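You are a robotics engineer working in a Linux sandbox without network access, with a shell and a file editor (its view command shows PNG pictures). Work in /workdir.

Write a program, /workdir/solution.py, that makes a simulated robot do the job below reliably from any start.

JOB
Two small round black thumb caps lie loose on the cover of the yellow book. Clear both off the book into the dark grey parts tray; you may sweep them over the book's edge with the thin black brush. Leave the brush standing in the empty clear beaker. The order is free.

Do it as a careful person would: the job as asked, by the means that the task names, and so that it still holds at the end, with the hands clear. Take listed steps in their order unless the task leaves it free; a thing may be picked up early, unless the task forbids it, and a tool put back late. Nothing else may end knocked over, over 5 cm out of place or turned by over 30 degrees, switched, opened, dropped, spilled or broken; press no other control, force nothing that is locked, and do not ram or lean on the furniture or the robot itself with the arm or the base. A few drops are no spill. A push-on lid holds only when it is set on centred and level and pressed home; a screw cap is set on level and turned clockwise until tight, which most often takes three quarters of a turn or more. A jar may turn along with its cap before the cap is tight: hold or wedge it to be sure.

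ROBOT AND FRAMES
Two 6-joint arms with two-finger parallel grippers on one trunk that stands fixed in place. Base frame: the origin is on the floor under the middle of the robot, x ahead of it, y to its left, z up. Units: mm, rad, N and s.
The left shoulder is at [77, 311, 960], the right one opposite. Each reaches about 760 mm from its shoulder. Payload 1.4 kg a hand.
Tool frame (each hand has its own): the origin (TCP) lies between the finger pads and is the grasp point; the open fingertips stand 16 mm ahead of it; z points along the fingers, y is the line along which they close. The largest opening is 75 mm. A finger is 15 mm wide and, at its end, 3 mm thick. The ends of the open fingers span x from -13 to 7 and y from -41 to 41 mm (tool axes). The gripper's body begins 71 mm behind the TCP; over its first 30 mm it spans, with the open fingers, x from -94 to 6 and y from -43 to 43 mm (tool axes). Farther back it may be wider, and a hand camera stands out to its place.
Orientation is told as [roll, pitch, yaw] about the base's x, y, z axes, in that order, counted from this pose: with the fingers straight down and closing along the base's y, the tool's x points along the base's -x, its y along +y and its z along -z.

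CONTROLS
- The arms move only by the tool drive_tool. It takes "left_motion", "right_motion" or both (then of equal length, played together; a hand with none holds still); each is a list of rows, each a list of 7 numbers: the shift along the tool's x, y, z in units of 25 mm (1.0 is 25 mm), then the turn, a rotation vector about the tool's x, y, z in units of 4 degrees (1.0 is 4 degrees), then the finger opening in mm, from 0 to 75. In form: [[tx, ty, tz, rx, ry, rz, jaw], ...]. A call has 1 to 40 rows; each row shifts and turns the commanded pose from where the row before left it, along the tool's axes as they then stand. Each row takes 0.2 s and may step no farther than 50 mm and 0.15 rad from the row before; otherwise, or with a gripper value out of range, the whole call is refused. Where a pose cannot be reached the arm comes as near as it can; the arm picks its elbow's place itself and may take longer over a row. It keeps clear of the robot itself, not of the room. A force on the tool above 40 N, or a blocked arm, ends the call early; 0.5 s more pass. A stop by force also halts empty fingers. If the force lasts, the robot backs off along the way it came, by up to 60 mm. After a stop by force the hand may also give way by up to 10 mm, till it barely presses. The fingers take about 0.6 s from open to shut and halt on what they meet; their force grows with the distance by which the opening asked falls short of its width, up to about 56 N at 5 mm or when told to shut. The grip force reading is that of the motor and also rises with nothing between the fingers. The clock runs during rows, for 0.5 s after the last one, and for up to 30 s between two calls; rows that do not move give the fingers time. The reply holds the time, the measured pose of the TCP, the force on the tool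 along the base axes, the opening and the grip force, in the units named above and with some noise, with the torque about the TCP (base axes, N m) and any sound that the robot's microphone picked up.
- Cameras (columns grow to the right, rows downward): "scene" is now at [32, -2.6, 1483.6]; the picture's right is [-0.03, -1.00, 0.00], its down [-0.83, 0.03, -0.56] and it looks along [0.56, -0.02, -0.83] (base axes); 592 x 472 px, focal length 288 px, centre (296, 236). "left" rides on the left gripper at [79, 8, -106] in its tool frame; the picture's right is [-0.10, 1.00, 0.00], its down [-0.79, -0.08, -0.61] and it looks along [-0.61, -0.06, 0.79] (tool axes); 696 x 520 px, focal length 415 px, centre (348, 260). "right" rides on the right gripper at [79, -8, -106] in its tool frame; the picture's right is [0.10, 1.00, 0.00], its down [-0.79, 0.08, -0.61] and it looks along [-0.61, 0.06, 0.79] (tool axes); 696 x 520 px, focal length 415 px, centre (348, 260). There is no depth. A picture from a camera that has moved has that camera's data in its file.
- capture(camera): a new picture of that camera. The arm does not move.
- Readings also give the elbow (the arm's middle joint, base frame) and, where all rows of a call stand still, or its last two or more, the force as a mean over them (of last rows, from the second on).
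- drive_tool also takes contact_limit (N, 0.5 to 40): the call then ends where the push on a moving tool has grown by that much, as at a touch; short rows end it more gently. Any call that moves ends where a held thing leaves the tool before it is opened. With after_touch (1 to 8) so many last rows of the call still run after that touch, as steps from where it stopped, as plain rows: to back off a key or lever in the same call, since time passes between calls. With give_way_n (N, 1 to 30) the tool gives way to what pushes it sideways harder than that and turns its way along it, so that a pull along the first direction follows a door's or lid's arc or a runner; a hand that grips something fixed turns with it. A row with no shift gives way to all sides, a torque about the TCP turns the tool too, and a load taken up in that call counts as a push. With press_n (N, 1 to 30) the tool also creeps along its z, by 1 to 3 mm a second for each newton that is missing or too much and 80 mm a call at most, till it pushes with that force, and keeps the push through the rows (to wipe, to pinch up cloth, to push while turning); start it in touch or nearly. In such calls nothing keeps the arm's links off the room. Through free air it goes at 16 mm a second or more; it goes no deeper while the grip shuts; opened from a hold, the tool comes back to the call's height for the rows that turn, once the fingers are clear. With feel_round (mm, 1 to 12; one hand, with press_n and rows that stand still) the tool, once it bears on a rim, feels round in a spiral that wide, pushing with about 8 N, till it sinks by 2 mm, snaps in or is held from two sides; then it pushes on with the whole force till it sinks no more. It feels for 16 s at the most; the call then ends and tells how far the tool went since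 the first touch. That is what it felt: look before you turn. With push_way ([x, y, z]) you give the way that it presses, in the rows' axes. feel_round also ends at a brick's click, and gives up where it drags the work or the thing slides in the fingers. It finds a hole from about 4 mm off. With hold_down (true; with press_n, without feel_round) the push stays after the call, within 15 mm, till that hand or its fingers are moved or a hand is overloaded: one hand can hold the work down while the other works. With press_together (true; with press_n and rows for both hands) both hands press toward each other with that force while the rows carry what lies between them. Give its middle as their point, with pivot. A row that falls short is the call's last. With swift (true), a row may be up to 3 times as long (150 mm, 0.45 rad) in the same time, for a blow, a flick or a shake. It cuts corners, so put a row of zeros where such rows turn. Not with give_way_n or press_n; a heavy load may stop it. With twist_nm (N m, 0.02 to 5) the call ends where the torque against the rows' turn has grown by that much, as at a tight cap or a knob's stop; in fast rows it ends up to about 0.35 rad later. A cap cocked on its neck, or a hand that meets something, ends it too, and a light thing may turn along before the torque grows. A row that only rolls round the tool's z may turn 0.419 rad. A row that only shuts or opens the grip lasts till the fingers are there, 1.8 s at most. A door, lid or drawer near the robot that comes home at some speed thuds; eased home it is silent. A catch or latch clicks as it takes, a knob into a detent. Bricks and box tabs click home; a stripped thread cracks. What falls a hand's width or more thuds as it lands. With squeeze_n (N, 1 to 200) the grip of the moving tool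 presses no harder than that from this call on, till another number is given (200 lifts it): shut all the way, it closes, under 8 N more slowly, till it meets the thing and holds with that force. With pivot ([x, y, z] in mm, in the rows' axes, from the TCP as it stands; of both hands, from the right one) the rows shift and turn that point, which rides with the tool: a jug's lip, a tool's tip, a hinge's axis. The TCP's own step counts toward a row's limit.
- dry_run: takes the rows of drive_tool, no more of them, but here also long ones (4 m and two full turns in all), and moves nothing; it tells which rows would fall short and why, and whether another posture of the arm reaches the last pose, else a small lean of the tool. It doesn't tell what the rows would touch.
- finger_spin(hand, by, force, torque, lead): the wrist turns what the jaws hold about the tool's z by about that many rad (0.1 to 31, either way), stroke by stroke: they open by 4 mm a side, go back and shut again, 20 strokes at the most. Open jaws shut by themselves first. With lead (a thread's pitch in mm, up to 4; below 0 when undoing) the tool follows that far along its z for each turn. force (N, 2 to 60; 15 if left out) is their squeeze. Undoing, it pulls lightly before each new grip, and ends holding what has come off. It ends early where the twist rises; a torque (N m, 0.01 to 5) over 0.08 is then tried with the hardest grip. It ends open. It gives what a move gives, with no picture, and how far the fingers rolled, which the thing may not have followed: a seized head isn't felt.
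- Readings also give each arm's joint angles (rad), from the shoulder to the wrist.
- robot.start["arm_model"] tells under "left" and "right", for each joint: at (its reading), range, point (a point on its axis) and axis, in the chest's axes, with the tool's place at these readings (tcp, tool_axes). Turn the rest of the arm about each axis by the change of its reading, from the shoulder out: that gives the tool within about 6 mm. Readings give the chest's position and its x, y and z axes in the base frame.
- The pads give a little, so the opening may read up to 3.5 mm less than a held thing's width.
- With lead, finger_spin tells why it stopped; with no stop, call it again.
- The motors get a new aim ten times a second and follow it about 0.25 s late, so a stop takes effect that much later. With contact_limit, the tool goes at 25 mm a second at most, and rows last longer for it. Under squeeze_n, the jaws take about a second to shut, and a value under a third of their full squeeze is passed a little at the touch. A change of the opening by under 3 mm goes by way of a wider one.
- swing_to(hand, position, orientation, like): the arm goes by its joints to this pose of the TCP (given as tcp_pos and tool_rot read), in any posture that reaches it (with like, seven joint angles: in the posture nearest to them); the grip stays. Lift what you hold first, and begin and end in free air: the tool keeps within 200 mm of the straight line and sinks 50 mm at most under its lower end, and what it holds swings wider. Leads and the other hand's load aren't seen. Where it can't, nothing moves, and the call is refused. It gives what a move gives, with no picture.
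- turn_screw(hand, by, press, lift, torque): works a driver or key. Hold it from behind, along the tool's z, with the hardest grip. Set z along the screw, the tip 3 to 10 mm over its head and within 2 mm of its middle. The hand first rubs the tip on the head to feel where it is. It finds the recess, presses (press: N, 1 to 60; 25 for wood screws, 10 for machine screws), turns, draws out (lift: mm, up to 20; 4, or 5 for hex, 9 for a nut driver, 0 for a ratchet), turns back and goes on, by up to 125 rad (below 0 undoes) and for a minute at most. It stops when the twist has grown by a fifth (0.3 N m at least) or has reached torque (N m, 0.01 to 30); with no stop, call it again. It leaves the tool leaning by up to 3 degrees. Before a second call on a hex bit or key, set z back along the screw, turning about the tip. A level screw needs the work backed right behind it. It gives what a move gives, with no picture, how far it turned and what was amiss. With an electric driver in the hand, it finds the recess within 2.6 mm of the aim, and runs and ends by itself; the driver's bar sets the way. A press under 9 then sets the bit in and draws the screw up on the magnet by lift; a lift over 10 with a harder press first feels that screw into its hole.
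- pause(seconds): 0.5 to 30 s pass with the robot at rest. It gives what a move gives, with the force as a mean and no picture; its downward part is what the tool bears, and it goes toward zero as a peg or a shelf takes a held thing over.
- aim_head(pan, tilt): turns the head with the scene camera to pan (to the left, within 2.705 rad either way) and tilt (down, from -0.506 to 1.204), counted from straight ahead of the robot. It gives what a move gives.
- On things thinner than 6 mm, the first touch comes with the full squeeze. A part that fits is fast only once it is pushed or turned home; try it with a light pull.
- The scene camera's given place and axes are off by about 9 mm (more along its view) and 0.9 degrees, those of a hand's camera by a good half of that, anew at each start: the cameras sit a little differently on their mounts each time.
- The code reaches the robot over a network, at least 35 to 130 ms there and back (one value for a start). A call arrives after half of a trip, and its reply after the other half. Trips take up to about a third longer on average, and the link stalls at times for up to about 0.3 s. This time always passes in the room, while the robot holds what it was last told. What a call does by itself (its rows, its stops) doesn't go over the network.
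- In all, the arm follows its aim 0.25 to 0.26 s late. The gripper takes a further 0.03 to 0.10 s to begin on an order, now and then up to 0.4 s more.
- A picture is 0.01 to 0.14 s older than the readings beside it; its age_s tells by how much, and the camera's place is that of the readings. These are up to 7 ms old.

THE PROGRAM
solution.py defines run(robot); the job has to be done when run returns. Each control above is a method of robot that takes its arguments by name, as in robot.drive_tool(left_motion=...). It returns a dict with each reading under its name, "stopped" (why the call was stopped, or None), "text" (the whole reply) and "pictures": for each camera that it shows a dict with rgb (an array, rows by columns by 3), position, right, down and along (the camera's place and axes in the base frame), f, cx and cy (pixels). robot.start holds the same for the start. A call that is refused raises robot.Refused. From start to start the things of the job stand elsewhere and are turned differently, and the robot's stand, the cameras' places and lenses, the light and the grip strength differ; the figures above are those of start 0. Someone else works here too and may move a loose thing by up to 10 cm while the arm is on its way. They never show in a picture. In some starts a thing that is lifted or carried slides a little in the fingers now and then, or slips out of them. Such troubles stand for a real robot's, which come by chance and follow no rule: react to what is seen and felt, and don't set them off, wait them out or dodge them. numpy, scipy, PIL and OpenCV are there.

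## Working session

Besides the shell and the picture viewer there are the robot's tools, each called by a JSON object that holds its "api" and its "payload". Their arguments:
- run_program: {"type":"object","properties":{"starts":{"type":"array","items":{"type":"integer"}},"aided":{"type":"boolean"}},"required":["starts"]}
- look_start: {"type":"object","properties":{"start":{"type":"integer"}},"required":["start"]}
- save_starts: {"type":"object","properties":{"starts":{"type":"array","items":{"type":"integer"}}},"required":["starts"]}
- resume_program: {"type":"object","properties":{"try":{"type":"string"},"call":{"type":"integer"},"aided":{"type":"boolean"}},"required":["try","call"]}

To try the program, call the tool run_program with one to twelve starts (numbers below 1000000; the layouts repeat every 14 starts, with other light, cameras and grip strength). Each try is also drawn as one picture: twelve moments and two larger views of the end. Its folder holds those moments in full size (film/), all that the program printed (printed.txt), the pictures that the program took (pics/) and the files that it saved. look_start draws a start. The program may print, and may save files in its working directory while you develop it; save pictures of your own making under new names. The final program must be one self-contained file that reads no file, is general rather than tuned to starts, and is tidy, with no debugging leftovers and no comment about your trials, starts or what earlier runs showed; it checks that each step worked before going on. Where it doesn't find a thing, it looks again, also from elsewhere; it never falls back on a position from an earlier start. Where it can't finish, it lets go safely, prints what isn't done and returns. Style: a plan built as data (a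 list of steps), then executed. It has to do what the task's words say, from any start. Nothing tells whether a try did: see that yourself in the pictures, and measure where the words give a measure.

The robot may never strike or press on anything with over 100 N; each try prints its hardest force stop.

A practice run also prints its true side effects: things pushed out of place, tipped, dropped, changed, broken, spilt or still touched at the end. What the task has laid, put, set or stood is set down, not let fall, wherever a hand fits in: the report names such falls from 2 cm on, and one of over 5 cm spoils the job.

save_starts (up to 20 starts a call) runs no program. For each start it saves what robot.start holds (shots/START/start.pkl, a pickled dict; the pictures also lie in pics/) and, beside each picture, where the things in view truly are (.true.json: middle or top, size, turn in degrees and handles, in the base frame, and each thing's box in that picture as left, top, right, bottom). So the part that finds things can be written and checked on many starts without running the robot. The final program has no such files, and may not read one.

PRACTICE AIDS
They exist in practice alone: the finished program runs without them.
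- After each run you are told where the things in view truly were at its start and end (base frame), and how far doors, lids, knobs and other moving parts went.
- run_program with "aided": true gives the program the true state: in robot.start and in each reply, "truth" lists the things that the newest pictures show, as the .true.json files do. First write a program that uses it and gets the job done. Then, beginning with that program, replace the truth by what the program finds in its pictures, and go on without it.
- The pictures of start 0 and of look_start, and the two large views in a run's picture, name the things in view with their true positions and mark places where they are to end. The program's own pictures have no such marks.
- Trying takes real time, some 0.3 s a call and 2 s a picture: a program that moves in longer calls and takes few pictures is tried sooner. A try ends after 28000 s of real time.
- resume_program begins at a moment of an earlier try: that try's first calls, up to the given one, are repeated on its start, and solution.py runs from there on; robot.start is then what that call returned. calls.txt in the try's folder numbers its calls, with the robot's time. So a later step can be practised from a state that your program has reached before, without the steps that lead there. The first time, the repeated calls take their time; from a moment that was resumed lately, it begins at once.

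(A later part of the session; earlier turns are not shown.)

```bash
cd /workdir && wc -l src/*.py && cat src/10_head.py src/20_kin.py src/30_plan.py
```

```text
   95 src/10_head.py
   56 src/20_kin.py
  234 src/30_plan.py
  166 src/40_arm.py
  258 src/50_see.py
  166 src/60_find.py
  390 src/70_job.py
 1365 total
"""Put both thumb caps into the parts tray and stand the brush in the beaker.

The head camera finds the things roughly. Before each grip and each release the
hand's own camera measures the target again, so that the arm's errors cancel.
Lengths are in mm and angles in rad, in the base frame unless noted.
"""
from copy import copy
from dataclasses import dataclass, field, replace
from itertools import islice, product
from typing import Callable

import cv2
import numpy as np
from scipy.ndimage import correlate1d, maximum_filter1d
from scipy.spatial import ConvexHull, KDTree
from scipy.spatial.transform import Rotation

X, Y, Z = np.eye(3)
DEG = np.pi / 180

# The things: sizes as length, width and height.
TABLE_Z = 750.0
NOTEBOOK = (210.0, 155.0, 13.0)
BOOK = (178.0, 112.0, 22.0)
TRAY = (110.0, 80.0, 16.0)
TRAY_WALL, TRAY_FLOOR = 2.0, 1.5
CAP_RADIUS, CAP_HEIGHT = 12.5, 18.0
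BRUSH = (138.0, 14.0, 17.0)
BEAKER_RADIUS, BEAKER_HEIGHT, BEAKER_FLOOR = 35.5, 95.0, 4.0
STACK_Z = TABLE_Z + NOTEBOOK[2]


class Setback(Exception):
    """A step did not work out; the job is looked at again and retried."""


# ---------------------------------------------------------------- geometry

def turn(axis, angle):
    """Rotation matrices about a unit axis; axis and angle may be arrays."""
    return Rotation.from_rotvec(np.asarray(angle, float)[..., None] * axis).as_matrix()


def tool_axes(heading, tilt):
    """Tool axes with a level closing line, the fingers tilted towards the heading."""
    return turn(Z, heading) @ turn(Y, np.pi - np.asarray(tilt))


def unit(vector):
    return vector / np.linalg.norm(vector, axis=-1, keepdims=True)


def bearing(vector):
    return np.arctan2(vector[..., 1], vector[..., 0])


def grid(*ranges):
    """All combinations of the given values, one array for each range."""
    return [a.ravel() for a in np.meshgrid(*ranges, indexing="ij")]


@dataclass
class Pose:
    """One rigid frame or an array of them. A thing's origin is the middle of its foot."""
    p: np.ndarray
    R: np.ndarray = field(default_factory=lambda: np.eye(3))

    def __matmul__(self, other):
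        return Pose(self.p + (self.R @ other.p[..., None])[..., 0], self.R @ other.R)

    def __add__(self, shift):
        return Pose(self.p + shift, self.R)

    def __sub__(self, shift):
        return Pose(self.p - shift, self.R)

    def __getitem__(self, index):
        return Pose(self.p[index], self.R[index])

    def inverse(self):
        back = np.swapaxes(self.R, -1, -2)
        return Pose(-(back @ self.p[..., None])[..., 0], back)

    def outward(self, points):
        """Points of this frame in the base frame."""
        return points @ np.swapaxes(self.R, -1, -2) + self.p[..., None, :]

    def inward(self, points):
        """Points of the base frame in this frame."""
        return (points - self.p) @ self.R

    def levelled(self):
        return Pose(self.p, turn(Z, bearing(self.R[:, 0])))


# ---------------------------------------------------------------- kinematics

SIDE = {"left": 1, "right": -1}
UPPER_ARM, FOREARM, FOREARM_BEND = 264.0, np.hypot(245, 60), np.arctan2(60, 245)
SHOULDER_OFFSET, WRIST_LINK = 20.0, 74.0
WRIST_TO_TCP = np.array([44.0, 0.0, 166.3])
JOINT_LOW = np.array([-2.58, -1.53, 0, -1.53, 0.2, -2.05])
JOINT_HIGH = np.array([3.01, 2.05, 3.05, 1.53, np.pi - 0.2, 2.05])


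def shoulder(hand):
    return np.array([60.0, 300.0 * SIDE[hand], 960.0])


def tool_pose(hand, joints):
    """Forward kinematics for one or many sets of six joint angles."""
    swing, lift, elbow, pitch, yaw, roll = np.moveaxis(joints, -1, 0)
    side = SIDE[hand]
    plane = turn(Z, -side * swing)
    fore = lift + elbow - np.pi / 2
    link = plane @ turn(Y, fore + pitch)
    axes = link @ turn(Z, side * (yaw - np.pi / 2)) @ turn(X, -side * roll) @ turn(Y, np.pi / 2)
    wrist = (shoulder(hand) + SHOULDER_OFFSET * plane @ X + UPPER_ARM * plane @ turn(Y, lift) @ Z
             + FOREARM * plane @ turn(Y, fore - FOREARM_BEND) @ X + WRIST_LINK * link @ X)
    return Pose(wrist + axes @ WRIST_TO_TCP, axes)


def joints_for(hand, pose):
    """Inverse kinematics: the joint angles and their least distance from a limit."""
    side = SIDE[hand]
    wrist = pose.p - pose.R @ WRIST_TO_TCP - shoulder(hand)
    azimuth = bearing(wrist)
    local = turn(Z, -azimuth) @ pose.R
    yaw = np.arcsin(np.clip(local[..., 1, 2], -1, 1))
    slope = np.arctan2(-local[..., 2, 2], local[..., 0, 2])
    roll = np.arctan2(local[..., 1, 0], local[..., 1, 1])
    out = np.hypot(wrist[..., 0], wrist[..., 1]) - SHOULDER_OFFSET - WRIST_LINK * np.cos(slope)
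    up = wrist[..., 2] + WRIST_LINK * np.sin(slope)
    bend = np.arccos(np.clip((out ** 2 + up ** 2 - UPPER_ARM ** 2 - FOREARM ** 2)
                             / (2 * UPPER_ARM * FOREARM), -1, 0.99))
    lift = np.arctan2(out, up) - np.arctan2(FOREARM * np.sin(bend),
                                            UPPER_ARM + FOREARM * np.cos(bend))
    elbow = bend + FOREARM_BEND
    joints = np.stack([-side * azimuth, lift, elbow, slope - lift - elbow + np.pi / 2,
                       np.pi / 2 + side * yaw, -side * roll], axis=-1)
    spare_reach = (UPPER_ARM + FOREARM - np.hypot(out, up)) / 80
    spare_angle = np.minimum(joints - JOINT_LOW, JOINT_HIGH - joints).min(axis=-1)
    return joints, np.minimum(spare_angle, spare_reach)


def strain(hand, *poses):
    """A cost that grows near the joints' limits and is infinite beyond them."""
    margin = np.min([joints_for(hand, pose)[1] for pose in poses], axis=0)
    return np.where(margin > 0.02, (np.maximum(0.35 - margin, 0) / 0.15) ** 2, np.inf)


# ---------------------------------------------------------------- free space

# A finger in tool axes: x, z and the thickness there.
FINGER = np.array([(6, 16, 3), (-5, 16, 3), (7, 8, 5), (-13, 8, 5), (7, 0, 6), (-20, 0, 6),
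                   (7, -10, 10), (-30, -10, 10), (7, -20, 14), (-39, -20, 14), (7, -32, 21),
                   (-52, -32, 21), (7, -45, 29), (-30, -45, 29), (-72, -42, 29), (-94, -49, 29),
                   (7, -66, 29), (-94, -66, 29)], float)
HAND_BODY = np.vstack([
    np.column_stack(grid([-94, -60, -27, 7], [-47, -16, 16, 47], [-60, -85])),
    np.column_stack(grid([-74, -44, -14], [-28, 28], [-120, -160, -200])),
    np.column_stack(grid([5, 25, 45, 65], [0], [-111, -121])),
    np.column_stack(grid([-11, 11], [-19, 0, 19], [-11, 11])) @ turn(Y, 38 * DEG) + [85, 0, -114],
])
HAND_CAMERA = np.array([79.0, 0.0, -106.0])


def finger_points(opening):
    x, z, thickness = FINGER.T
    return np.vstack([np.column_stack([x, side * (opening / 2 + depth * thickness), z])
                      for side, depth in product((-1, 1), (0, 1))])


def hand_shape(opening):
    """The convex parts of a hand that its own camera sees."""
    fingers = np.split(finger_points(opening), 2)
    return [HAND_BODY[:32]] + [f[side * (f[:, 2] + 10) >= 0] for f in fingers for side in (-1, 1)]


def outside_rectangle(pose, size, points):
    """Level distance of points from a thing's outline, negative within it."""
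    excess = np.abs(pose.inward(points)[..., :2]) - np.array(size[:2]) / 2
    return np.linalg.norm(np.maximum(excess, 0), axis=-1) + np.minimum(excess.max(axis=-1), 0)


def outside_circle(pose, radius, points):
    return np.linalg.norm((points - pose.p)[..., :2], axis=-1) - radius


@dataclass
class Layout:
    """Where the things were last seen; None for what was not."""
    notebook: Pose = None
    book: Pose = None
    tray: Pose = None
    beaker: Pose = None
    brush: Pose = None
    caps: list = field(default_factory=list)
    table: float = TABLE_Z
    beaker_filled: bool = False

    def shifted(self, shift):
        """The same layout as an arm reads it whose readings are off by a shift."""
        moved = {name: pose + shift for name, pose in vars(self).items() if isinstance(pose, Pose)}
        return replace(self, caps=[cap + shift for cap in self.caps], table=self.table + shift[2],
                       **moved)

    def in_tray(self, cap):
        return outside_rectangle(self.tray, TRAY, cap.p) < -3

    def support(self, point, margin=0):
        """The height of what a thing at this place would rest on."""
        for pose, size, top in ((self.book, BOOK, BOOK[2]), (self.tray, TRAY, TRAY_FLOOR),
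                                (self.notebook, NOTEBOOK, NOTEBOOK[2])):
            if pose is not None and outside_rectangle(pose, size, point) < margin:
                return pose.p[2] + top
        return self.table

    def clearance(self, points):
        """The least distance of each set of points from the table and the things."""
        solids = [(outside_circle(cap, CAP_RADIUS, points), cap.p[2] + CAP_HEIGHT)
                  for cap in self.caps]
        for pose, size in ((self.notebook, NOTEBOOK), (self.book, BOOK), (self.brush, BRUSH)):
            if pose is not None:
                solids.append((outside_rectangle(pose, size, points), pose.p[2] + size[2]))
        if self.tray is not None:
            edge = outside_rectangle(self.tray, TRAY, points)
            solids.append((np.maximum(edge, -edge - TRAY_WALL), self.tray.p[2] + TRAY[2]))
        if self.beaker is not None:
            extra = 30 * self.beaker_filled
            solids.append((outside_circle(self.beaker, BEAKER_RADIUS + 3 + extra / 2, points),
                           self.beaker.p[2] + BEAKER_HEIGHT + extra))
        least = points[..., 2] - self.table
        for aside, top in solids:
            above = points[..., 2] - top
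            least = np.minimum(least, np.hypot(np.maximum(aside, 0), np.maximum(above, 0))
                               + np.minimum(np.maximum(aside, above), 0))
        return least.min(axis=-1)

    def crowding(self, tool, opening, floor=-np.inf):
        """A cost for a hand near the things; its fingers may come down to the floor height."""
        fingers = tool.outward(finger_points(opening))
        fingers[..., 2] = np.maximum(fingers[..., 2], floor + 10)
        return (tightness(self.clearance(fingers), 1, 10)
                + tightness(self.clearance(tool.outward(HAND_BODY)), 5, 25))


def tightness(gap, least, ample):
    return np.where(gap >= least, 4 * (np.maximum(ample - gap, 0) / (ample - least)) ** 2, np.inf)


def cheapest(cost, dearer_cost, count=600):
    """Add a dearer cost to the most promising candidates; give the best one's index and cost."""
    short = np.argsort(cost)[:count]
    total = cost[short] + dearer_cost(short)
    return short[np.argmin(total)], total.min()


# ---------------------------------------------------------------- grips and places

CAP_OPENING, CAP_RELEASE, BRUSH_OPENING = 44.0, 31.0, 36.0
CAP_TIP_HEIGHT = 9.0          # fingertips over an upright cap's foot: they take its top disc
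BRUSH_HOLD = 48.0             # from the brush's middle to the fingers
STANDOFF, BRUSH_STANDOFF = 50.0, 65.0


@dataclass
class Grip:
    """A way to take a thing: the hand, its pose and what speaks against it."""
    hand: str
    tool: Pose
    thing: Pose
    cost: float


def best_grip(grips, name):
    grip = min(grips, key=lambda grip: grip.cost, default=None)
    if grip is None or not np.isfinite(grip.cost):
        raise Setback(f"no hand can take the {name} to its place")
    return grip


def fingertips_at(point, axes):
    """Tool poses whose fingertips stand on a point, their pads above it."""
    ends = axes @ np.array([[6.0, -5.0], [0.0, 0.0], [16.0, 16.0]])
    pad = axes @ np.array([0.0, 0.0, 11.0])
    pad[..., 2] = ends[..., 2, :].min(axis=-1)
    return Pose(point - pad, axes)


def cap_place(layout, hand, held, taken_tilt):
    """The best tool pose to set a cap down in the tray; held is its foot in tool axes."""
    tray = layout.tray
    along, across = grid(np.arange(-32, 33, 8.0), np.arange(-16, 17, 8.0))
    spots = tray.outward(np.column_stack([along, across, np.full_like(along, TRAY_FLOOR)]))
    room = -outside_rectangle(tray, TRAY, spots) - TRAY_WALL
    for cap in layout.caps:
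        room = np.minimum(room, outside_circle(cap, CAP_RADIUS, spots))
    spot_cost = tightness(room - CAP_RADIUS, 3, 16)
    if not any(map(layout.in_tray, layout.caps)):
        far = unit((tray.p - shoulder(hand)) * [1, 1, 0])
        spot_cost = spot_cost + np.maximum(16 - (spots - tray.p) @ far, 0) / 12
    spot, swing, lean = grid(np.arange(len(spots)), np.arange(-60, 61, 10) * DEG,
                             np.arange(-12, 21, 4) * DEG)
    axes = tool_axes(bearing(tray.p - shoulder(hand)) + swing, taken_tilt + lean)
    foot = spots[spot] + np.outer(CAP_RADIUS * np.abs(np.sin(lean)), Z)
    tool = Pose(foot - axes @ held, axes)
    cost = (spot_cost[spot] + strain(hand, tool, tool + STANDOFF * Z)
            + swing ** 2 + (lean / (14 * DEG)) ** 2)
    best, total = cheapest(cost, lambda i: layout.crowding(tool[i], CAP_RELEASE, tray.p[2]))
    return tool[best], total


def cap_grips(layout, cap):
    """Grips on a cap, rated also by how well the same hand can set it down in the tray."""
    layout = replace(layout, caps=[other for other in layout.caps if other is not cap])
    swing = np.arange(-70, 71, 10) * DEG
    for hand, tilt in product(SIDE, np.arange(12, 57, 4) * DEG):
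        axes = tool_axes(bearing(cap.p - shoulder(hand)) + swing, np.full_like(swing, tilt))
        tool = fingertips_at(cap.p + CAP_TIP_HEIGHT * Z, axes)
        cost = (strain(hand, tool, tool + STANDOFF * Z) + swing ** 2 + 2 * tilt ** 2
                + layout.crowding(tool, CAP_OPENING, cap.p[2]))
        if np.isfinite(cost.min()):
            best = tool[np.argmin(cost)]
            yield Grip(hand, best, cap,
                       cost.min() + cap_place(layout, hand, best.inward(cap.p), tilt)[1])


def tray_lookout(layout, hand, place):
    """A tool pose over a place in the tray, drawn back so that the camera sees the whole tray."""
    back = np.arange(0, 81, 10.0)
    shifts = STANDOFF * Z - np.outer(back, unit(place.R[:, 2] * [1, 1, 0] - place.R[:, 0] * [1, 1, 0]))
    tool = Pose(place.p + shifts, np.tile(place.R, (len(back), 1, 1)))
    corners = layout.tray.outward(np.column_stack(grid([-1, 1], [-1, 1], [1])) * TRAY / 2)
    unseen = np.maximum(place.inward(corners)[:, 0].max() - shifts @ place.R[:, 0] - 55, 0)
    return tool[np.argmin((unseen / 15) ** 2 + back / 100 + strain(hand, tool)
                          + layout.crowding(tool, CAP_RELEASE))]


def brush_tip(held):
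    """The end of a held brush that is far from the fingers, and the way to it, in tool axes."""
    way = held.R[:, 0] * np.sign(held.p @ held.R[:, 0])
    return held.p + BRUSH[0] / 2 * way + 3 * held.R[:, 2], way


def swivelled(held, angle):
    """A held thing's pose after it has turned about the line along which the fingers close."""
    pad = Pose(12 * Z)
    return pad @ Pose(np.zeros(3), turn(Y, angle)) @ pad.inverse() @ held


def brush_place(layout, hand, held):
    """Tool poses over and in the beaker for a brush whose pose is given in tool axes.

    The wrist keeps to its own side, so that the head and the other hand see the beaker.
    """
    tip, way = brush_tip(held)
    lean, towards, spin = grid(np.array([3, 8, 13, 18]) * DEG, np.arange(0, 360, 30) * DEG,
                               np.arange(0, 360, 10) * DEG)
    slant = turn(turn(Z, towards) @ X, lean)
    axes = slant @ turn(Z, spin) @ turn(Y, np.pi - np.arctan2(way[0], way[2]))
    down = axes @ way
    depth = BEAKER_HEIGHT - BEAKER_FLOOR
    inside = Pose(layout.beaker.p + BEAKER_FLOOR * Z + depth / 2 * (down / -down[:, 2:] + Z)
                  - axes @ tip, axes)
    over = Pose(layout.beaker.p + (BEAKER_HEIGHT + 30) * Z - axes @ tip, axes)
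    outward = np.cross(Z, unit(layout.beaker.p * [1, 1, 0])) * SIDE[hand]
    hiding = np.maximum(90 - (inside.p - axes @ WRIST_TO_TCP) @ outward, 0) / 70
    cost = strain(hand, inside, over) + (lean / (14 * DEG)) ** 2 + hiding ** 2
    best, total = cheapest(cost, lambda i: layout.crowding(inside[i], BRUSH_OPENING), 150)
    return over[best], inside[best], total


def brush_grips(layout):
    """Grips near an end of the lying brush; those that stand it bristles up are preferred."""
    brush, layout = layout.brush, replace(layout, brush=None)
    for hand, end, facing, tilt in product(SIDE, (-1, 1), (-1, 1), np.arange(-15, 46, 5) * DEG):
        way = end * brush.R[:, 0]
        tool = fingertips_at(brush.p + BRUSH_HOLD * way, tool_axes(bearing(facing * way), tilt))
        cost = (strain(hand, tool, tool + BRUSH_STANDOFF * Z) + 1 - end
                + layout.crowding(tool, BRUSH_OPENING, brush.p[2]))
        if np.isfinite(cost):
            yield Grip(hand, tool, brush, cost + brush_place(layout, hand, tool.inverse() @ brush)[2])
```

```bash
cd /workdir && cat src/40_arm.py src/50_see.py
```

```text
# ---------------------------------------------------------------- moving an arm

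STICTION = np.array([3, 14, 5, 5, 4, 5]) * 1e-3   # how far each joint trails its command
FAST, GENTLE, SLOW = 1.0, 0.5, 0.15               # shares of the longest row
ROW_SHIFT, ROW_TURN = 30.0, 0.09
EMPTY_WIDTH = 2.5                                 # fingers closer than this hold nothing


def line(start, end, count=12):
    """Poses on the straight way from one pose to another."""
    share = np.linspace(0, 1, count)
    twist = Rotation.from_matrix(start.R.T @ end.R).as_rotvec()
    return Pose(start.p + np.outer(share, end.p - start.p), start.R @ turn(twist, share))


def effort(start, end):
    """How many rows at full speed a step takes."""
    step = start.inverse() @ end
    return np.maximum(np.linalg.norm(step.p, axis=-1) / ROW_SHIFT,
                      Rotation.from_matrix(step.R).magnitude() / ROW_TURN)


class Arm:
    """Drives one arm along joint paths, making up for the friction in its joints."""

    def __init__(self, robot, hand):
        self.robot, self.hand, self.reading = robot, hand, robot.start
        self.opening = 75.0
        self.load = np.empty((0, 3))      # points of the held thing in tool axes
        self.restart()

    def restart(self):
        self.command, self.lead, self.trim = self.pose, np.zeros(6), np.zeros(6)

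    @property
    def pose(self):
        angles = self.reading[f"{self.hand}_tool_rot"]
        return Pose(np.array(self.reading[f"{self.hand}_tcp_pos"]),
                    Rotation.from_euler("xyz", angles).as_matrix() @ turn(Y, np.pi))

    @property
    def joints(self):
        return np.delete(self.reading[f"{self.hand}_joint angles"], 2)

    @property
    def width(self):
        return self.reading[f"{self.hand}_width"]

    @property
    def body(self):
        """Points on the hand and along the forearm."""
        hand = self.pose.outward(np.vstack([-WRIST_TO_TCP, finger_points(self.width), HAND_BODY]))
        return np.vstack([hand, np.linspace(hand[0], self.reading[f"{self.hand}_elbow"], 10)])

    def drive(self, poses, **options):
        rows = []
        for pose in poses:
            way = line(self.command, pose, int(effort(self.command, pose) / 1.6) + 2)
            steps = way[:-1].inverse() @ way[1:]
            rows += np.column_stack([steps.p / 25, Rotation.from_matrix(steps.R).as_rotvec() / (4 * DEG),
                                     np.full(len(steps.p), self.opening)]).tolist()
            self.command = pose
        for first in range(0, len(rows), 40):
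            options[f"{self.hand}_motion"] = rows[first:first + 40]
            try:
                self.reading = self.robot.drive_tool(**options)
            except self.robot.Refused as refusal:
                raise Setback(str(refusal)) from refusal
            if self.reading["stopped"] or "out of reach" in self.reading["text"]:
                self.restart()
                raise Setback(self.reading["stopped"] or f"the {self.hand} arm fell short")
        if len(self.load) and self.width < EMPTY_WIDTH:
            raise Setback("the held thing slipped out")

    def set_fingers(self, opening, **options):
        self.opening = opening
        self.drive([self.command] * 2, **options)

    def follow(self, path, speed):
        """Run through joint angles, easing in and out and leading each joint by its stiction."""
        leads = [self.lead]
        for change in np.diff(path, axis=0):
            leads.append(np.clip(leads[-1] + 3 * change, -STICTION, STICTION))
        self.lead = leads[-1]
        aims = path + leads + self.trim
        aims[0] = joints_for(self.hand, self.command)[0]
        poses = tool_pose(self.hand, aims)
        way = np.r_[0, np.cumsum(effort(poses[:-1], poses[1:]))]
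        share = np.linspace(0, 1, int(way[-1] / speed) + 2)[1:]
        stops = way[-1] * np.r_[share ** 2 * (3 - 2 * share), 1]
        rows = tool_pose(self.hand, np.column_stack([np.interp(stops, way, a) for a in aims.T]))
        self.drive([rows[i] for i in range(len(stops))])

    def slide(self, goal, speed=GENTLE):
        """Move the tool in a straight line."""
        path, margin = joints_for(self.hand, line(self.pose, goal))
        if margin[1:].min() < -0.1:
            raise Setback(f"the {self.hand} arm cannot reach")
        self.follow(path, speed)

    def settle(self, goal, tolerance=1.5):
        """Move straight to a pose in free air, and correct until the readings agree with it."""
        self.slide(goal, SLOW)
        for _ in range(4):
            if np.linalg.norm(self.pose.p - goal.p) < tolerance:
                break
            miss = joints_for(self.hand, goal)[0] - joints_for(self.hand, self.pose)[0]
            self.trim = np.clip(self.trim + 0.6 * miss, -0.04, 0.04)
            self.slide(goal, SLOW)

    def touch_down(self, goal, depth):
        """Lower the tool past a pose in small steps until something holds it up."""
        for step in range(0, depth, 5):
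            self.slide(goal - step * Z, SLOW)
            if self.pose.p[2] - (goal.p[2] - step) > 6:
                return
        raise Setback(f"the {self.hand} hand feels nothing under it")

    def rise(self, height):
        """Lift the fingers and their load straight up to a height, as far as the arm reaches."""
        lowest = self.pose.outward(np.vstack([finger_points(0), self.load]))[:, 2].min()
        way = line(self.pose, self.pose + (height - lowest) * Z)
        reached = np.cumprod(joints_for(self.hand, way)[1] > -0.05).sum()
        if lowest < height - 5 and reached > 1:
            self.slide(way[reached - 1])

    def travel(self, goal, layout, speed=FAST, ample=45):
        """Go by the joints to a pose, rising and arching as far as the things require."""
        points = np.vstack([finger_points(max(self.width, self.opening)), HAND_BODY, self.load])
        start, arch = self.pose, np.outer(np.sin(np.linspace(0, np.pi, 40)), [0, -1, 0, 0, 0, 0])
        for first, last, middle in sorted(product((0, 15, 35, 70, 120, 200), repeat=3), key=sum):
            up, up_margin = joints_for(self.hand, line(start, start + first * Z))
            down, down_margin = joints_for(self.hand, line(goal + last * Z, goal))
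            if min(up_margin.min(), down_margin.min()) < min(-0.05, up_margin[0]):
                continue
            path = np.vstack([up, np.linspace(up[-1], down[0], 40) + arch * middle / 400, down])
            swept = tool_pose(self.hand, path).outward(points)
            gaps = layout.clearance(swept)
            needed = np.min([gaps[end] - 2 + 0.2 * np.abs(swept - swept[end]).max(axis=(1, 2))
                             for end in (0, -1)], axis=0)
            if np.all(gaps >= np.minimum(needed, ample)):
                return self.follow(path, speed)
        raise Setback(f"the {self.hand} arm finds no free way")


def viewpoint(layout, hand, other, target, distance, tilt, heading=None):
    """A tool pose clear of the other arm whose camera has the target just beyond the fingertips."""
    radial = bearing(target - shoulder(hand))
    swing, lean, share = grid(np.arange(-120, 121, 10) * DEG, np.arange(-20, 51, 5) * DEG,
                              [0.75, 0.88, 1, 1.15, 1.3])
    axes = tool_axes((radial if heading is None else heading) + swing, tilt + lean)
    sight = distance * share[:, None] * (axes @ turn(Y, -24 * DEG) @ Z)
    tool = Pose(target - sight - axes @ HAND_CAMERA, axes)

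    def crowding(index):
        points = tool[index].outward(np.vstack([finger_points(75), HAND_BODY]))
        return (tightness(layout.clearance(points), 30, 60)
                + tightness(KDTree(other.body).query(points)[0].min(axis=-1), 90, 150))

    cost = strain(hand, tool) + 2 * swing ** 2 + 4 * lean ** 2 + 12 * (share - 1) ** 2
    best, total = cheapest(cost, crowding, 1500)
    if not np.isfinite(total):
        raise Setback(f"the {hand} hand finds no place to look from")
    return tool[best]


# ---------------------------------------------------------------- how the things look

def block(length, width, low, high, corner=1.0, middle=0.0):
    """Corner points of a box with rounded upright edges."""
    angle = (np.arange(16) + 0.5) * np.pi / 8
    outward = np.column_stack([np.cos(angle), np.sin(angle)])
    ring = np.sign(outward) * [length / 2 - corner, width / 2 - corner] + corner * outward
    return np.vstack([np.column_stack([ring + [middle, 0], np.full(16, z)]) for z in (low, high)])


def lathed(*profile):
    """Points of a round body, from pairs of radius and height."""
    ring = turn(Z, np.arange(32) * np.pi / 16) @ X
    return np.vstack([radius * ring + height * Z for radius, height in profile])


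@dataclass
class Look:
    """A thing's convex parts, and the channel of a picture in which it is darker than the rest."""
    parts: list
    yaws: tuple = (0.0,)        # the turns on its foot that look different
    channel: str = "not_black"
    contrast: float = 0.25      # what counts as a clear edge
    line: bool = False          # only its outline is dark
    hint: "Look" = None         # a fainter outline that adds to the evidence

    @property
    def height(self):
        """How far the middle of its outline lies over its foot."""
        return np.vstack(self.parts)[:, 2].mean()

    def tumbled(self, axes, yaws):
        """The same thing, resting on another side."""
        points = np.vstack(self.parts) @ axes.T
        foot = points.min(axis=0) + np.ptp(points, axis=0) * [0.5, 0.5, 0]
        return replace(self, parts=[part @ axes.T - foot for part in self.parts], yaws=yaws)


FULL_TURN = tuple(np.arange(-90, 270, 6) * DEG)
HALF_TURN = FULL_TURN[:30]
CAP_LOOK = Look([lathed((CAP_RADIUS, 0), (12, 3.4), (9.6, 6.5), (7.4, 8.5), (3.5, 9.9)),
                 lathed((3.5, 9), (3.5, 15)),
                 lathed((5, 12.4), (8.9, 14.7), (8.5, 17), (7.6, CAP_HEIGHT))])
CAP_LOOKS = [CAP_LOOK, CAP_LOOK.tumbled(turn(Y, np.pi), (0.0,)),
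             CAP_LOOK.tumbled(turn(Y, 104 * DEG), FULL_TURN[::5])]
BRUSH_LOOK = Look([block(104, 9, 0.5, 5.5, 3, -17), block(40, 13, 0, 6, 4, 49),
                   block(30, 9, 6, BRUSH[2], 1, 49)], FULL_TURN, contrast=0.4)
BRUSH_LOOKS = [BRUSH_LOOK.tumbled(turn(X, roll * DEG), FULL_TURN) for roll in (0, 90, -90, 180)]
STICK_LOOK = Look([lathed((3.7, 0), (3.7, 100))])       # the brush's shaft, from its low end
TRAY_LOOK = Look([block(*TRAY[:2], 0, TRAY[2], 8)], HALF_TURN, "not_grey", 0.4)
# A side wall that faces the bare table takes on its colour; the rim and the near wall stay grey.
TRAY_LOOKS = [TRAY_LOOK, replace(TRAY_LOOK, parts=[
    block(*TRAY[:2], TRAY[2] - 1, TRAY[2], 8), block(16, TRAY[1], 0, TRAY[2], 7.9, 8 - TRAY[0] / 2)])]
BOOK_LOOK = Look([block(*BOOK[:2], BOOK[2] - 1, BOOK[2])], HALF_TURN, "not_yellow", 0.5)
NOTEBOOK_LOOK = Look([block(*NOTEBOOK[:2], NOTEBOOK[2] - 1, NOTEBOOK[2])], HALF_TURN, "not_green", 0.5)
BEAKER_LOOK = Look([lathed((BEAKER_RADIUS - 0.7, BEAKER_HEIGHT - 0.7))], channel="value",
                   contrast=0.06, line=True,
                   hint=Look([lathed((BEAKER_RADIUS, 0))], channel="not_grey", contrast=0.04))
FINGERTIP = np.array([(4.4, 3.4, 17.3), (4.4, 0.6, 17.3), (-6.3, 0.6, 17.3), (-15.8, 0.6, 8),
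                      (-20, 0.6, 1.7), (5.6, 7.5, -11.5)])

# ---------------------------------------------------------------- pictures

TABLE_COLOUR = np.array([1.0, 0.81, 0.75])
STEP_EDGE = np.array([-1, -1, -1, -1, 0, 1, 1, 1, 1]) / 4
LINE_EDGE = np.array([1, 1, 1, 0, 0, -1, -1.3, -1.4, -1.3, -1, 0, 0, 1, 1, 1]) / 6
RESTING = np.array([30, 30, 10, 2 * DEG, 2 * DEG, 20 * DEG])    # doubt about a place and turn


def blur(image, sigma):
    return cv2.GaussianBlur(image, (0, 0), sigma)


def sample(image, pixels):
    places = np.asarray(pixels, np.float32).reshape(len(pixels), -1, 2)
    return cv2.remap(image, places, None, cv2.INTER_LINEAR).reshape(pixels.shape[:-1])


def ramp(value, low, high):
    return np.clip((value - low) / (high - low), 0, 1)


@dataclass
class Match:
    """A look laid on a picture, and how well it agrees with it."""
    look: Look
    pose: Pose
    score: float

    @property
    def upright(self):
        """Its pose, set level about the middle of its outline."""
        return self.pose.levelled() + self.look.height * (self.pose.R[:, 2] - Z)


def ranked(matches):
    return sorted(matches, key=lambda match: -match.score)


def best_of(matches):
    return ranked(matches)[0]


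class Picture:
    """A picture with its camera, and the part of it that nothing known hides."""

    def __init__(self, shot, gain, mount_error):
        self.rgb = blur((shot["rgb"] * gain).astype(np.float32), 0.5)
        red, green, blue = cv2.split(self.rgb)
        value = (red + green) / 2
        warmth = blur(np.maximum(red, green) - blue, 1)
        self.channels = {"value": value,
                         "not_black": value + 2 * np.maximum(green - blue - 0.03, 0),
                         "not_grey": 3 * np.maximum(warmth, 0) + np.maximum(value - 0.7, 0) + 0.1,
                         "not_yellow": ramp(np.minimum(red, green) - blue, 0.45, 0.2),
                         "not_green": ramp((green - red) / (value + 0.1), 0.35, 0.05)}
        self.slopes = {name: np.gradient(np.log(blur(channel, 1.3) + 0.1))[::-1]
                       for name, channel in self.channels.items()}
        self.free = np.ones_like(value)
        self.wobble = 0.0       # how far the camera may be tilted from its given axes
        self.free[[0, -1]] = self.free[:, [0, -1]] = 0
        axes = np.column_stack([shot["right"], shot["down"], shot["along"]])
        self.camera = Pose(shot["position"] + axes @ mount_error, axes)
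        self.focal, self.centre = shot["f"], np.array([shot["cx"], shot["cy"]]) - 0.5

    def project(self, points):
        local = self.camera.inward(points)
        return local[..., :2] / np.maximum(local[..., 2:], 1) * self.focal + self.centre

    def shows(self, points):
        return sample(self.free, self.project(np.atleast_2d(points))) > 0.5

    def silhouette(self, points, margin=0):
        """A mask of the pixels that a convex body takes up."""
        hull = cv2.convexHull(self.project(points).round().astype(np.int32))
        mask = cv2.fillConvexPoly(np.zeros_like(self.free), hull, 1)
        return cv2.polylines(mask, [hull], True, 1, 2 * margin)

    def cover(self, pose, parts, margin=4):
        for part in parts:
            self.free *= 1 - self.silhouette(pose.outward(part), margin)

    def masked(self, mask):
        """The same picture with only the masked part left to see."""
        other = copy(self)
        other.free = self.free * mask
        return other

    def at_height(self, point, height):
        """Where the line of sight through a point meets a level plane."""
        sight = point - self.camera.p
        return point + sight * (height - point[2]) / sight[2]

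    def across(self, point):
        """The matrix that keeps the part of a shift at this point that the camera sees."""
        sight = unit(point - self.camera.p)
        return np.eye(3) - np.outer(sight, sight)

    def outline(self, look, pose, count):
        """Points on a thing's silhouette, denser at its corners, and their outward normals."""
        parts = [pose.outward(part) for part in look.parts]
        hulls = [ConvexHull(self.project(part), qhull_options="QJ") for part in parts]
        starts = np.vstack([part[hull.vertices] for part, hull in zip(parts, hulls)])
        ends = np.vstack([part[np.roll(hull.vertices, -1)] for part, hull in zip(parts, hulls)])
        sides = self.project(ends) - self.project(starts)
        way = np.r_[0, np.cumsum(np.linalg.norm(sides, axis=1) ** 0.7)]
        share, side = np.modf(np.interp((np.arange(count) + 0.5) / count * way[-1], way,
                                        np.arange(len(way))))
        side = side.astype(int)
        points = starts[side] + share[:, None] * (ends - starts)[side]
        normals = unit(sides[side, ::-1] * [1, -1])
        beyond = np.column_stack([self.project(points) + normals, np.ones(count)])
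        exposed = np.all([(beyond @ hull.equations.T).max(axis=1) > 0 for hull in hulls], axis=0)
        return points[exposed], normals[exposed]

    def pixel_size(self, point):
        return np.linalg.norm(point - self.camera.p) / self.focal

    def scores(self, look, pose, shifts):
        """How clearly a thing's outline shows, up to 1, at each shift from a pose."""
        points, normals = self.outline(look, pose, 36 + 12 * len(look.parts))
        lens = np.float32(self.camera.R @ np.array([[self.focal, 0, 0], [0, self.focal, 0],
                                                    [*self.centre, 1]]))
        column, row, depth = (np.add.outer(a, b, dtype=np.float32) for a, b in
                              zip((shifts @ lens).T, ((points - self.camera.p) @ lens).T))
        pixels = cv2.merge([column / np.maximum(depth, 1), row / np.maximum(depth, 1)])
        image, normals = self.channels[look.channel], np.float32(normals)
        across = np.float32(1.3 + 1 / self.pixel_size(pose.p)) * normals
        dark, light = sample(image, pixels - across), sample(image, pixels + across)
        weight = sample(self.free, pixels)
        if look.line:
            dark, light = sample(image, pixels), np.minimum(dark, light) + np.abs(dark - light) / 8
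        else:
            right, down = (sample(slope, pixels) for slope in self.slopes[look.channel])
            weight *= cv2.pow((right * normals[:, 0] + down * normals[:, 1])
                              / (cv2.magnitude(right, down) + 1e-6), 6)
        clearness = np.clip((light - dark) / (light + dark + 0.1) / look.contrast, -1, 1)
        own = np.mean(clearness * weight, axis=1)
        return 0.73 * own + 0.27 * self.scores(look.hint, pose, shifts) if look.hint else own

    def search(self, look, pose, reach, plane=None):
        """The best match as a pose is shifted by up to reach, in a plane or across the view."""
        sight = self.camera.inward(pose.p)
        if sight[2] < max(50, *np.abs(sight[:2]) - reach):
            return Match(look, pose, 0)
        step = (1 + self.pixel_size(pose.p)) * (0.5 if look.line else 1)
        steps = np.linspace(-reach, reach, 2 * min(int(reach / step) + 1, 90) + 1)
        shifts = np.column_stack(grid(steps, steps)) @ (plane or self.camera.R.T[:2])
        scores = self.scores(look, pose, shifts)
        return Match(look, pose + shifts[scores.argmax()], scores.max())

    def fit(self, look, pose, doubt):
        """Pull a thing's outline onto the edges in the picture."""
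        change, fitted = np.zeros(6), pose
        for leeway in np.linspace(3, 1.2, 10):
            span = round(max(2, leeway / self.pixel_size(pose.p)))
            points, normals = self.outline(look, fitted, 200)
            pixels = self.project(points)
            offsets = np.arange(-span - 4, span + 4.1, 0.5)
            probes = pixels[:, None] + offsets[:, None] * normals[:, None]
            profile = sample(self.channels[look.channel], probes) + 0.1
            response = correlate1d(profile, LINE_EDGE if look.line else STEP_EDGE)
            peaks = (response == maximum_filter1d(response, 5)) & (np.abs(offsets) <= span)
            clearness = response / correlate1d(profile, np.abs(STEP_EDGE)) / look.contrast
            darkness = profile.min(axis=1, keepdims=True) / -maximum_filter1d(-profile, 9)
            merit = peaks * ramp(clearness, 0.3, 1.5) * darkness / (1 + (offsets / span) ** 2 / 2)
            miss = offsets[np.argmax(merit, axis=1)]
            trust = merit.max(axis=1) * sample(self.free, probes).min(axis=1)
            slant = -np.sum(normals * (pixels - self.centre), axis=1)
            pull = (np.column_stack([self.focal * normals, slant]) @ self.camera.R.T
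                    / self.camera.inward(points)[:, 2:])
            slope = np.hstack([pull, np.cross(points - fitted.p, pull)])
            weighted = slope.T * (trust / (1 + (2 * miss / span) ** 2) ** 2)
            change += np.linalg.solve(weighted @ slope + np.diag(doubt ** -2),
                                      weighted @ miss - change / doubt ** 2)
            fitted = Pose(pose.p + change[:3], turn(change[3:], 1) @ pose.R)
        return Match(look, fitted, self.scores(look, fitted, np.zeros((1, 3))).item())

    def variants(self, match):
        """Poses a little nearer and farther than a match, and tilted as the camera may be."""
        rise = match.look.height * match.pose.R[:, 2]
        middle = match.pose.p + rise
        angles = {-self.wobble, 0.0, self.wobble}
        for depth, nod, roll in product((-0.06, -0.03, 0, 0.03), angles, angles):
            tilt = turn(self.camera.R @ [nod, 0, roll], 1)
            yield Pose(middle + depth * (middle - self.camera.p) - tilt @ rise, tilt @ match.pose.R)

    def find(self, look, poses, reach, plane=None, doubt=RESTING):
        """Search around each pose, vary and fit the most promising matches, and give the best."""
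        matches = ranked(self.search(look, pose, reach, plane) for pose in poses)
        if matches[0].score <= 0:
            return matches[0]
        matches = ranked(self.search(look, pose, 5)
                         for match in matches[:4] for pose in self.variants(match))
        return best_of(self.fit(look, match.pose, doubt) if match.score > 0 else match
                       for match in matches[:6])
```

```bash
cd /workdir && cat src/60_find.py
```

```text
# ---------------------------------------------------------------- finding the things

WORK_MIDDLE, WORK_EXTENT = np.array([610.0, 0.0, TABLE_Z]), (190, 460)


def table_gain(picture):
    """The colour gains that give the bare table its known colour."""
    spots = WORK_MIDDLE + np.column_stack(grid(*[range(-e, e, 8) for e in WORK_EXTENT], [0]))
    red, green, blue = colours = np.array([sample(channel, picture.project(spots))
                                           for channel in cv2.split(picture.rgb)])
    bare = (picture.shows(spots) & (red > 0.5) & (green > 0.6 * red) & (green < 0.87 * red)
            & (blue > 0.75 * green))
    return TABLE_COLOUR / np.median(colours[:, bare], axis=1) if bare.sum() > 100 else np.ones(3)


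def find_mount_error(picture, tool, opening):
    """How far a hand camera sits from its given place, judged by the fingertips it shows."""
    tips = Look([(FINGERTIP + opening / 2 * Y) * [1, side, 1] for side in (-1, 1)])
    poses = [tool + step * unit(tool.p - picture.camera.p) for step in range(-20, 21, 4)]
    seen = picture.find(tips, poses, 14, doubt=np.r_[[20] * 3, [0.4 * DEG] * 3])
    if seen.score < 0.45:
        raise Setback("a hand camera does not show its fingertips")
    return (tool.p - seen.pose.p) @ picture.camera.R


def set_down(picture, match, height):
    """A match's pose, moved along the line of sight until it rests level at a height."""
    rise, pose = match.look.height, match.upright
    return Pose(picture.at_height(pose.p + rise * Z, height + rise) - rise * Z, pose.R)


def resting_place(picture, layout, match):
    """The place nearest to a match, on its line of sight, where something holds it up."""
    levels = np.cumsum([layout.table, NOTEBOOK[2], TRAY_FLOOR, BOOK[2] - TRAY_FLOOR])
    places = [set_down(picture, match, level) for level in levels]
    return min(places, key=lambda place: (
        not layout.support(place.p, -10) - 1 < place.p[2] < layout.support(place.p, 10) + 1,
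        np.linalg.norm(place.p - match.pose.p)))


def find_anywhere(picture, look, middle, extent):
    """The best match in an area for a thing that rests at the height of its middle."""
    tile = np.linalg.norm(middle - picture.camera.p) / 4
    counts = np.ceil(2 * np.array(extent) / tile)
    steps = [(np.arange(n) * 2 + 1 - n) * e / n for n, e in zip(counts, extent)]
    poses = [Pose(middle + [x, y, 0], turn(Z, yaw)) for x, y, yaw in product(*steps, look.yaws)]
    return picture.find(look, poses, max(extent / counts), plane=(X, Y))


def find_near(picture, look, pose, reach, yaws=(0.0,)):
    """The best match for a thing within reach of a pose, turned by one of the yaws."""
    away = 0.05 * (pose.p + look.height * pose.R[:, 2] - picture.camera.p)
    count = round(reach / np.linalg.norm(away))
    poses = [Pose(pose.p + step * away, pose.R @ turn(Z, yaw))
             for step, yaw in product(range(-count, count + 1), yaws)]
    return picture.find(look, poses, reach)


def find_tray(picture, tray, reach):
    """The best match for the tray near its known pose; the book may hide a part of it."""
    picture = picture.masked(cv2.erode(picture.channels["not_yellow"], np.ones((9, 9))))
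    return best_of(find_near(picture, look, tray, reach, np.array([-5, 0, 5]) * DEG)
                   for look in TRAY_LOOKS)


def find_things(picture, layout, earlier):
    """Add to the layout what it lacks, as far as a picture of the whole table shows it.

    A fainter match will do for a thing that is still where the earlier layout has it.
    """
    def find(name, look, least_score, height, middle=WORK_MIDDLE, extent=WORK_EXTENT):
        if not getattr(layout, name):
            match = find_anywhere(picture, look, np.r_[middle[:2], height], extent)
            pose, before = set_down(picture, match, height), getattr(earlier, name)
            unmoved = before and np.linalg.norm(pose.p - before.p) < 40
            if match.score > least_score * (0.65 if unmoved else 1):
                setattr(layout, name, pose)

    find("beaker", BEAKER_LOOK, 0.42, TABLE_Z)
    find("brush", BRUSH_LOOK, 0.66, TABLE_Z)
    find("book", BOOK_LOOK, 0.55, STACK_Z)
    if layout.book:
        find("tray", TRAY_LOOK, 0.6, STACK_Z, layout.book.p, (210, 210))
        for pose, look in ((layout.book, BOOK_LOOK), (layout.tray, TRAY_LOOK)):
            if pose:
                picture.cover(pose, look.parts, 1)
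        find("notebook", NOTEBOOK_LOOK, 0.12, TABLE_Z, layout.book.p, (70, 70))
    if layout.brush:
        layout.brush = resting_place(picture, layout, Match(BRUSH_LOOK, layout.brush, 1))


def find_caps(picture, find, least_score):
    """One cap after another, however it lies; find gives the best match for a look."""
    for _ in range(5):
        match = find(CAP_LOOK)
        if match.score < 0.75:
            tumbled = best_of(map(find, CAP_LOOKS[1:]))
            match = best_of([match, replace(tumbled, score=0.85 * tumbled.score)])
        if match.score < least_score:
            return
        picture.cover(match.pose, match.look.parts, round(1 + 2 / picture.pixel_size(match.pose.p)))
        yield match


def find_caps_in_tray(picture, tray):
    """The caps that stand out against the part of the tray's floor that is in view."""
    for height in (TRAY_FLOOR, TRAY[2]):
        inner = block(TRAY[0] - 8, TRAY[1] - 8, height, height, 6)
        picture = picture.masked(picture.silhouette(tray.outward(inner)))

    def find(look):
        return best_of(picture.search(look, tray @ Pose(TRAY_FLOOR * Z, turn(Z, yaw)), 44,
                                      (tray.R[:, 0], 0.66 * tray.R[:, 1])) for yaw in look.yaws)

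    return [match.upright for match in islice(find_caps(picture, find, 0.24), 2)]


def find_loose_caps(picture, layout, widely):
    """The caps on the book, or also those on the table around it."""
    book = layout.book
    areas = [(book.p + BOOK[2] * Z, (110, 110))] + widely * [(book.p - 7 * Z, (230, 280))]

    def find(look):
        return best_of(find_anywhere(picture, look, *area) for area in areas)

    for match in find_caps(picture, find, 0.55):
        place = resting_place(picture, layout, match)
        likely = outside_rectangle(book, BOOK, place.p) < 10 or match.score > 0.66
        if likely and abs(place.p[2] - match.pose.p[2]) < 22 and not layout.in_tray(place):
            yield place


def find_lying_brush(picture, brush):
    """The best match for the brush near its known pose, either way round and on any side."""
    yaws = np.add.outer([0, 180], [-6, -3, 0, 3, 6]).ravel() * DEG
    best = Match(BRUSH_LOOK, brush, 0)
    for look in BRUSH_LOOKS:
        best = best_of([best, find_near(picture, look, brush, 50, yaws)])
        if best.score > 0.8:
            break
    return best


def find_held_brush(picture, look, tool, held):
    """The best match for the brush in a hand, in which it may have swivelled."""
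    poses = [tool @ swivelled(held, angle * DEG) for angle in range(-40, 41, 4)]
    return picture.find(look, poses, 70, doubt=np.r_[[20] * 3, [5 * DEG] * 3])


def find_standing_brush(picture, beaker):
    """The best match for the brush's shaft, leaning from the beaker's floor to its rim."""
    poses = []
    for towards, lean in product(FULL_TURN[::2], np.arange(2, 35, 4) * DEG):
        axes = turn(Z, towards) @ turn(Y, lean)
        out = BEAKER_RADIUS - 5 - (BEAKER_HEIGHT - BEAKER_FLOOR) * np.tan(lean)
        poses.append(beaker @ Pose(turn(Z, towards) @ [out, 0, BEAKER_FLOOR], axes))
    return picture.find(STICK_LOOK, poses, 5)


def triangulate(views, guess):
    """The point nearest to the lines of sight; where they leave it open, it keeps to a guess."""
    weights = [np.diag([0.05, 0.05, 0.5])] + [picture.across(point) for picture, point in views]
    points = [guess] + [point for _, point in views]
    return np.linalg.solve(sum(weights), sum(map(np.matmul, weights, points)))
```

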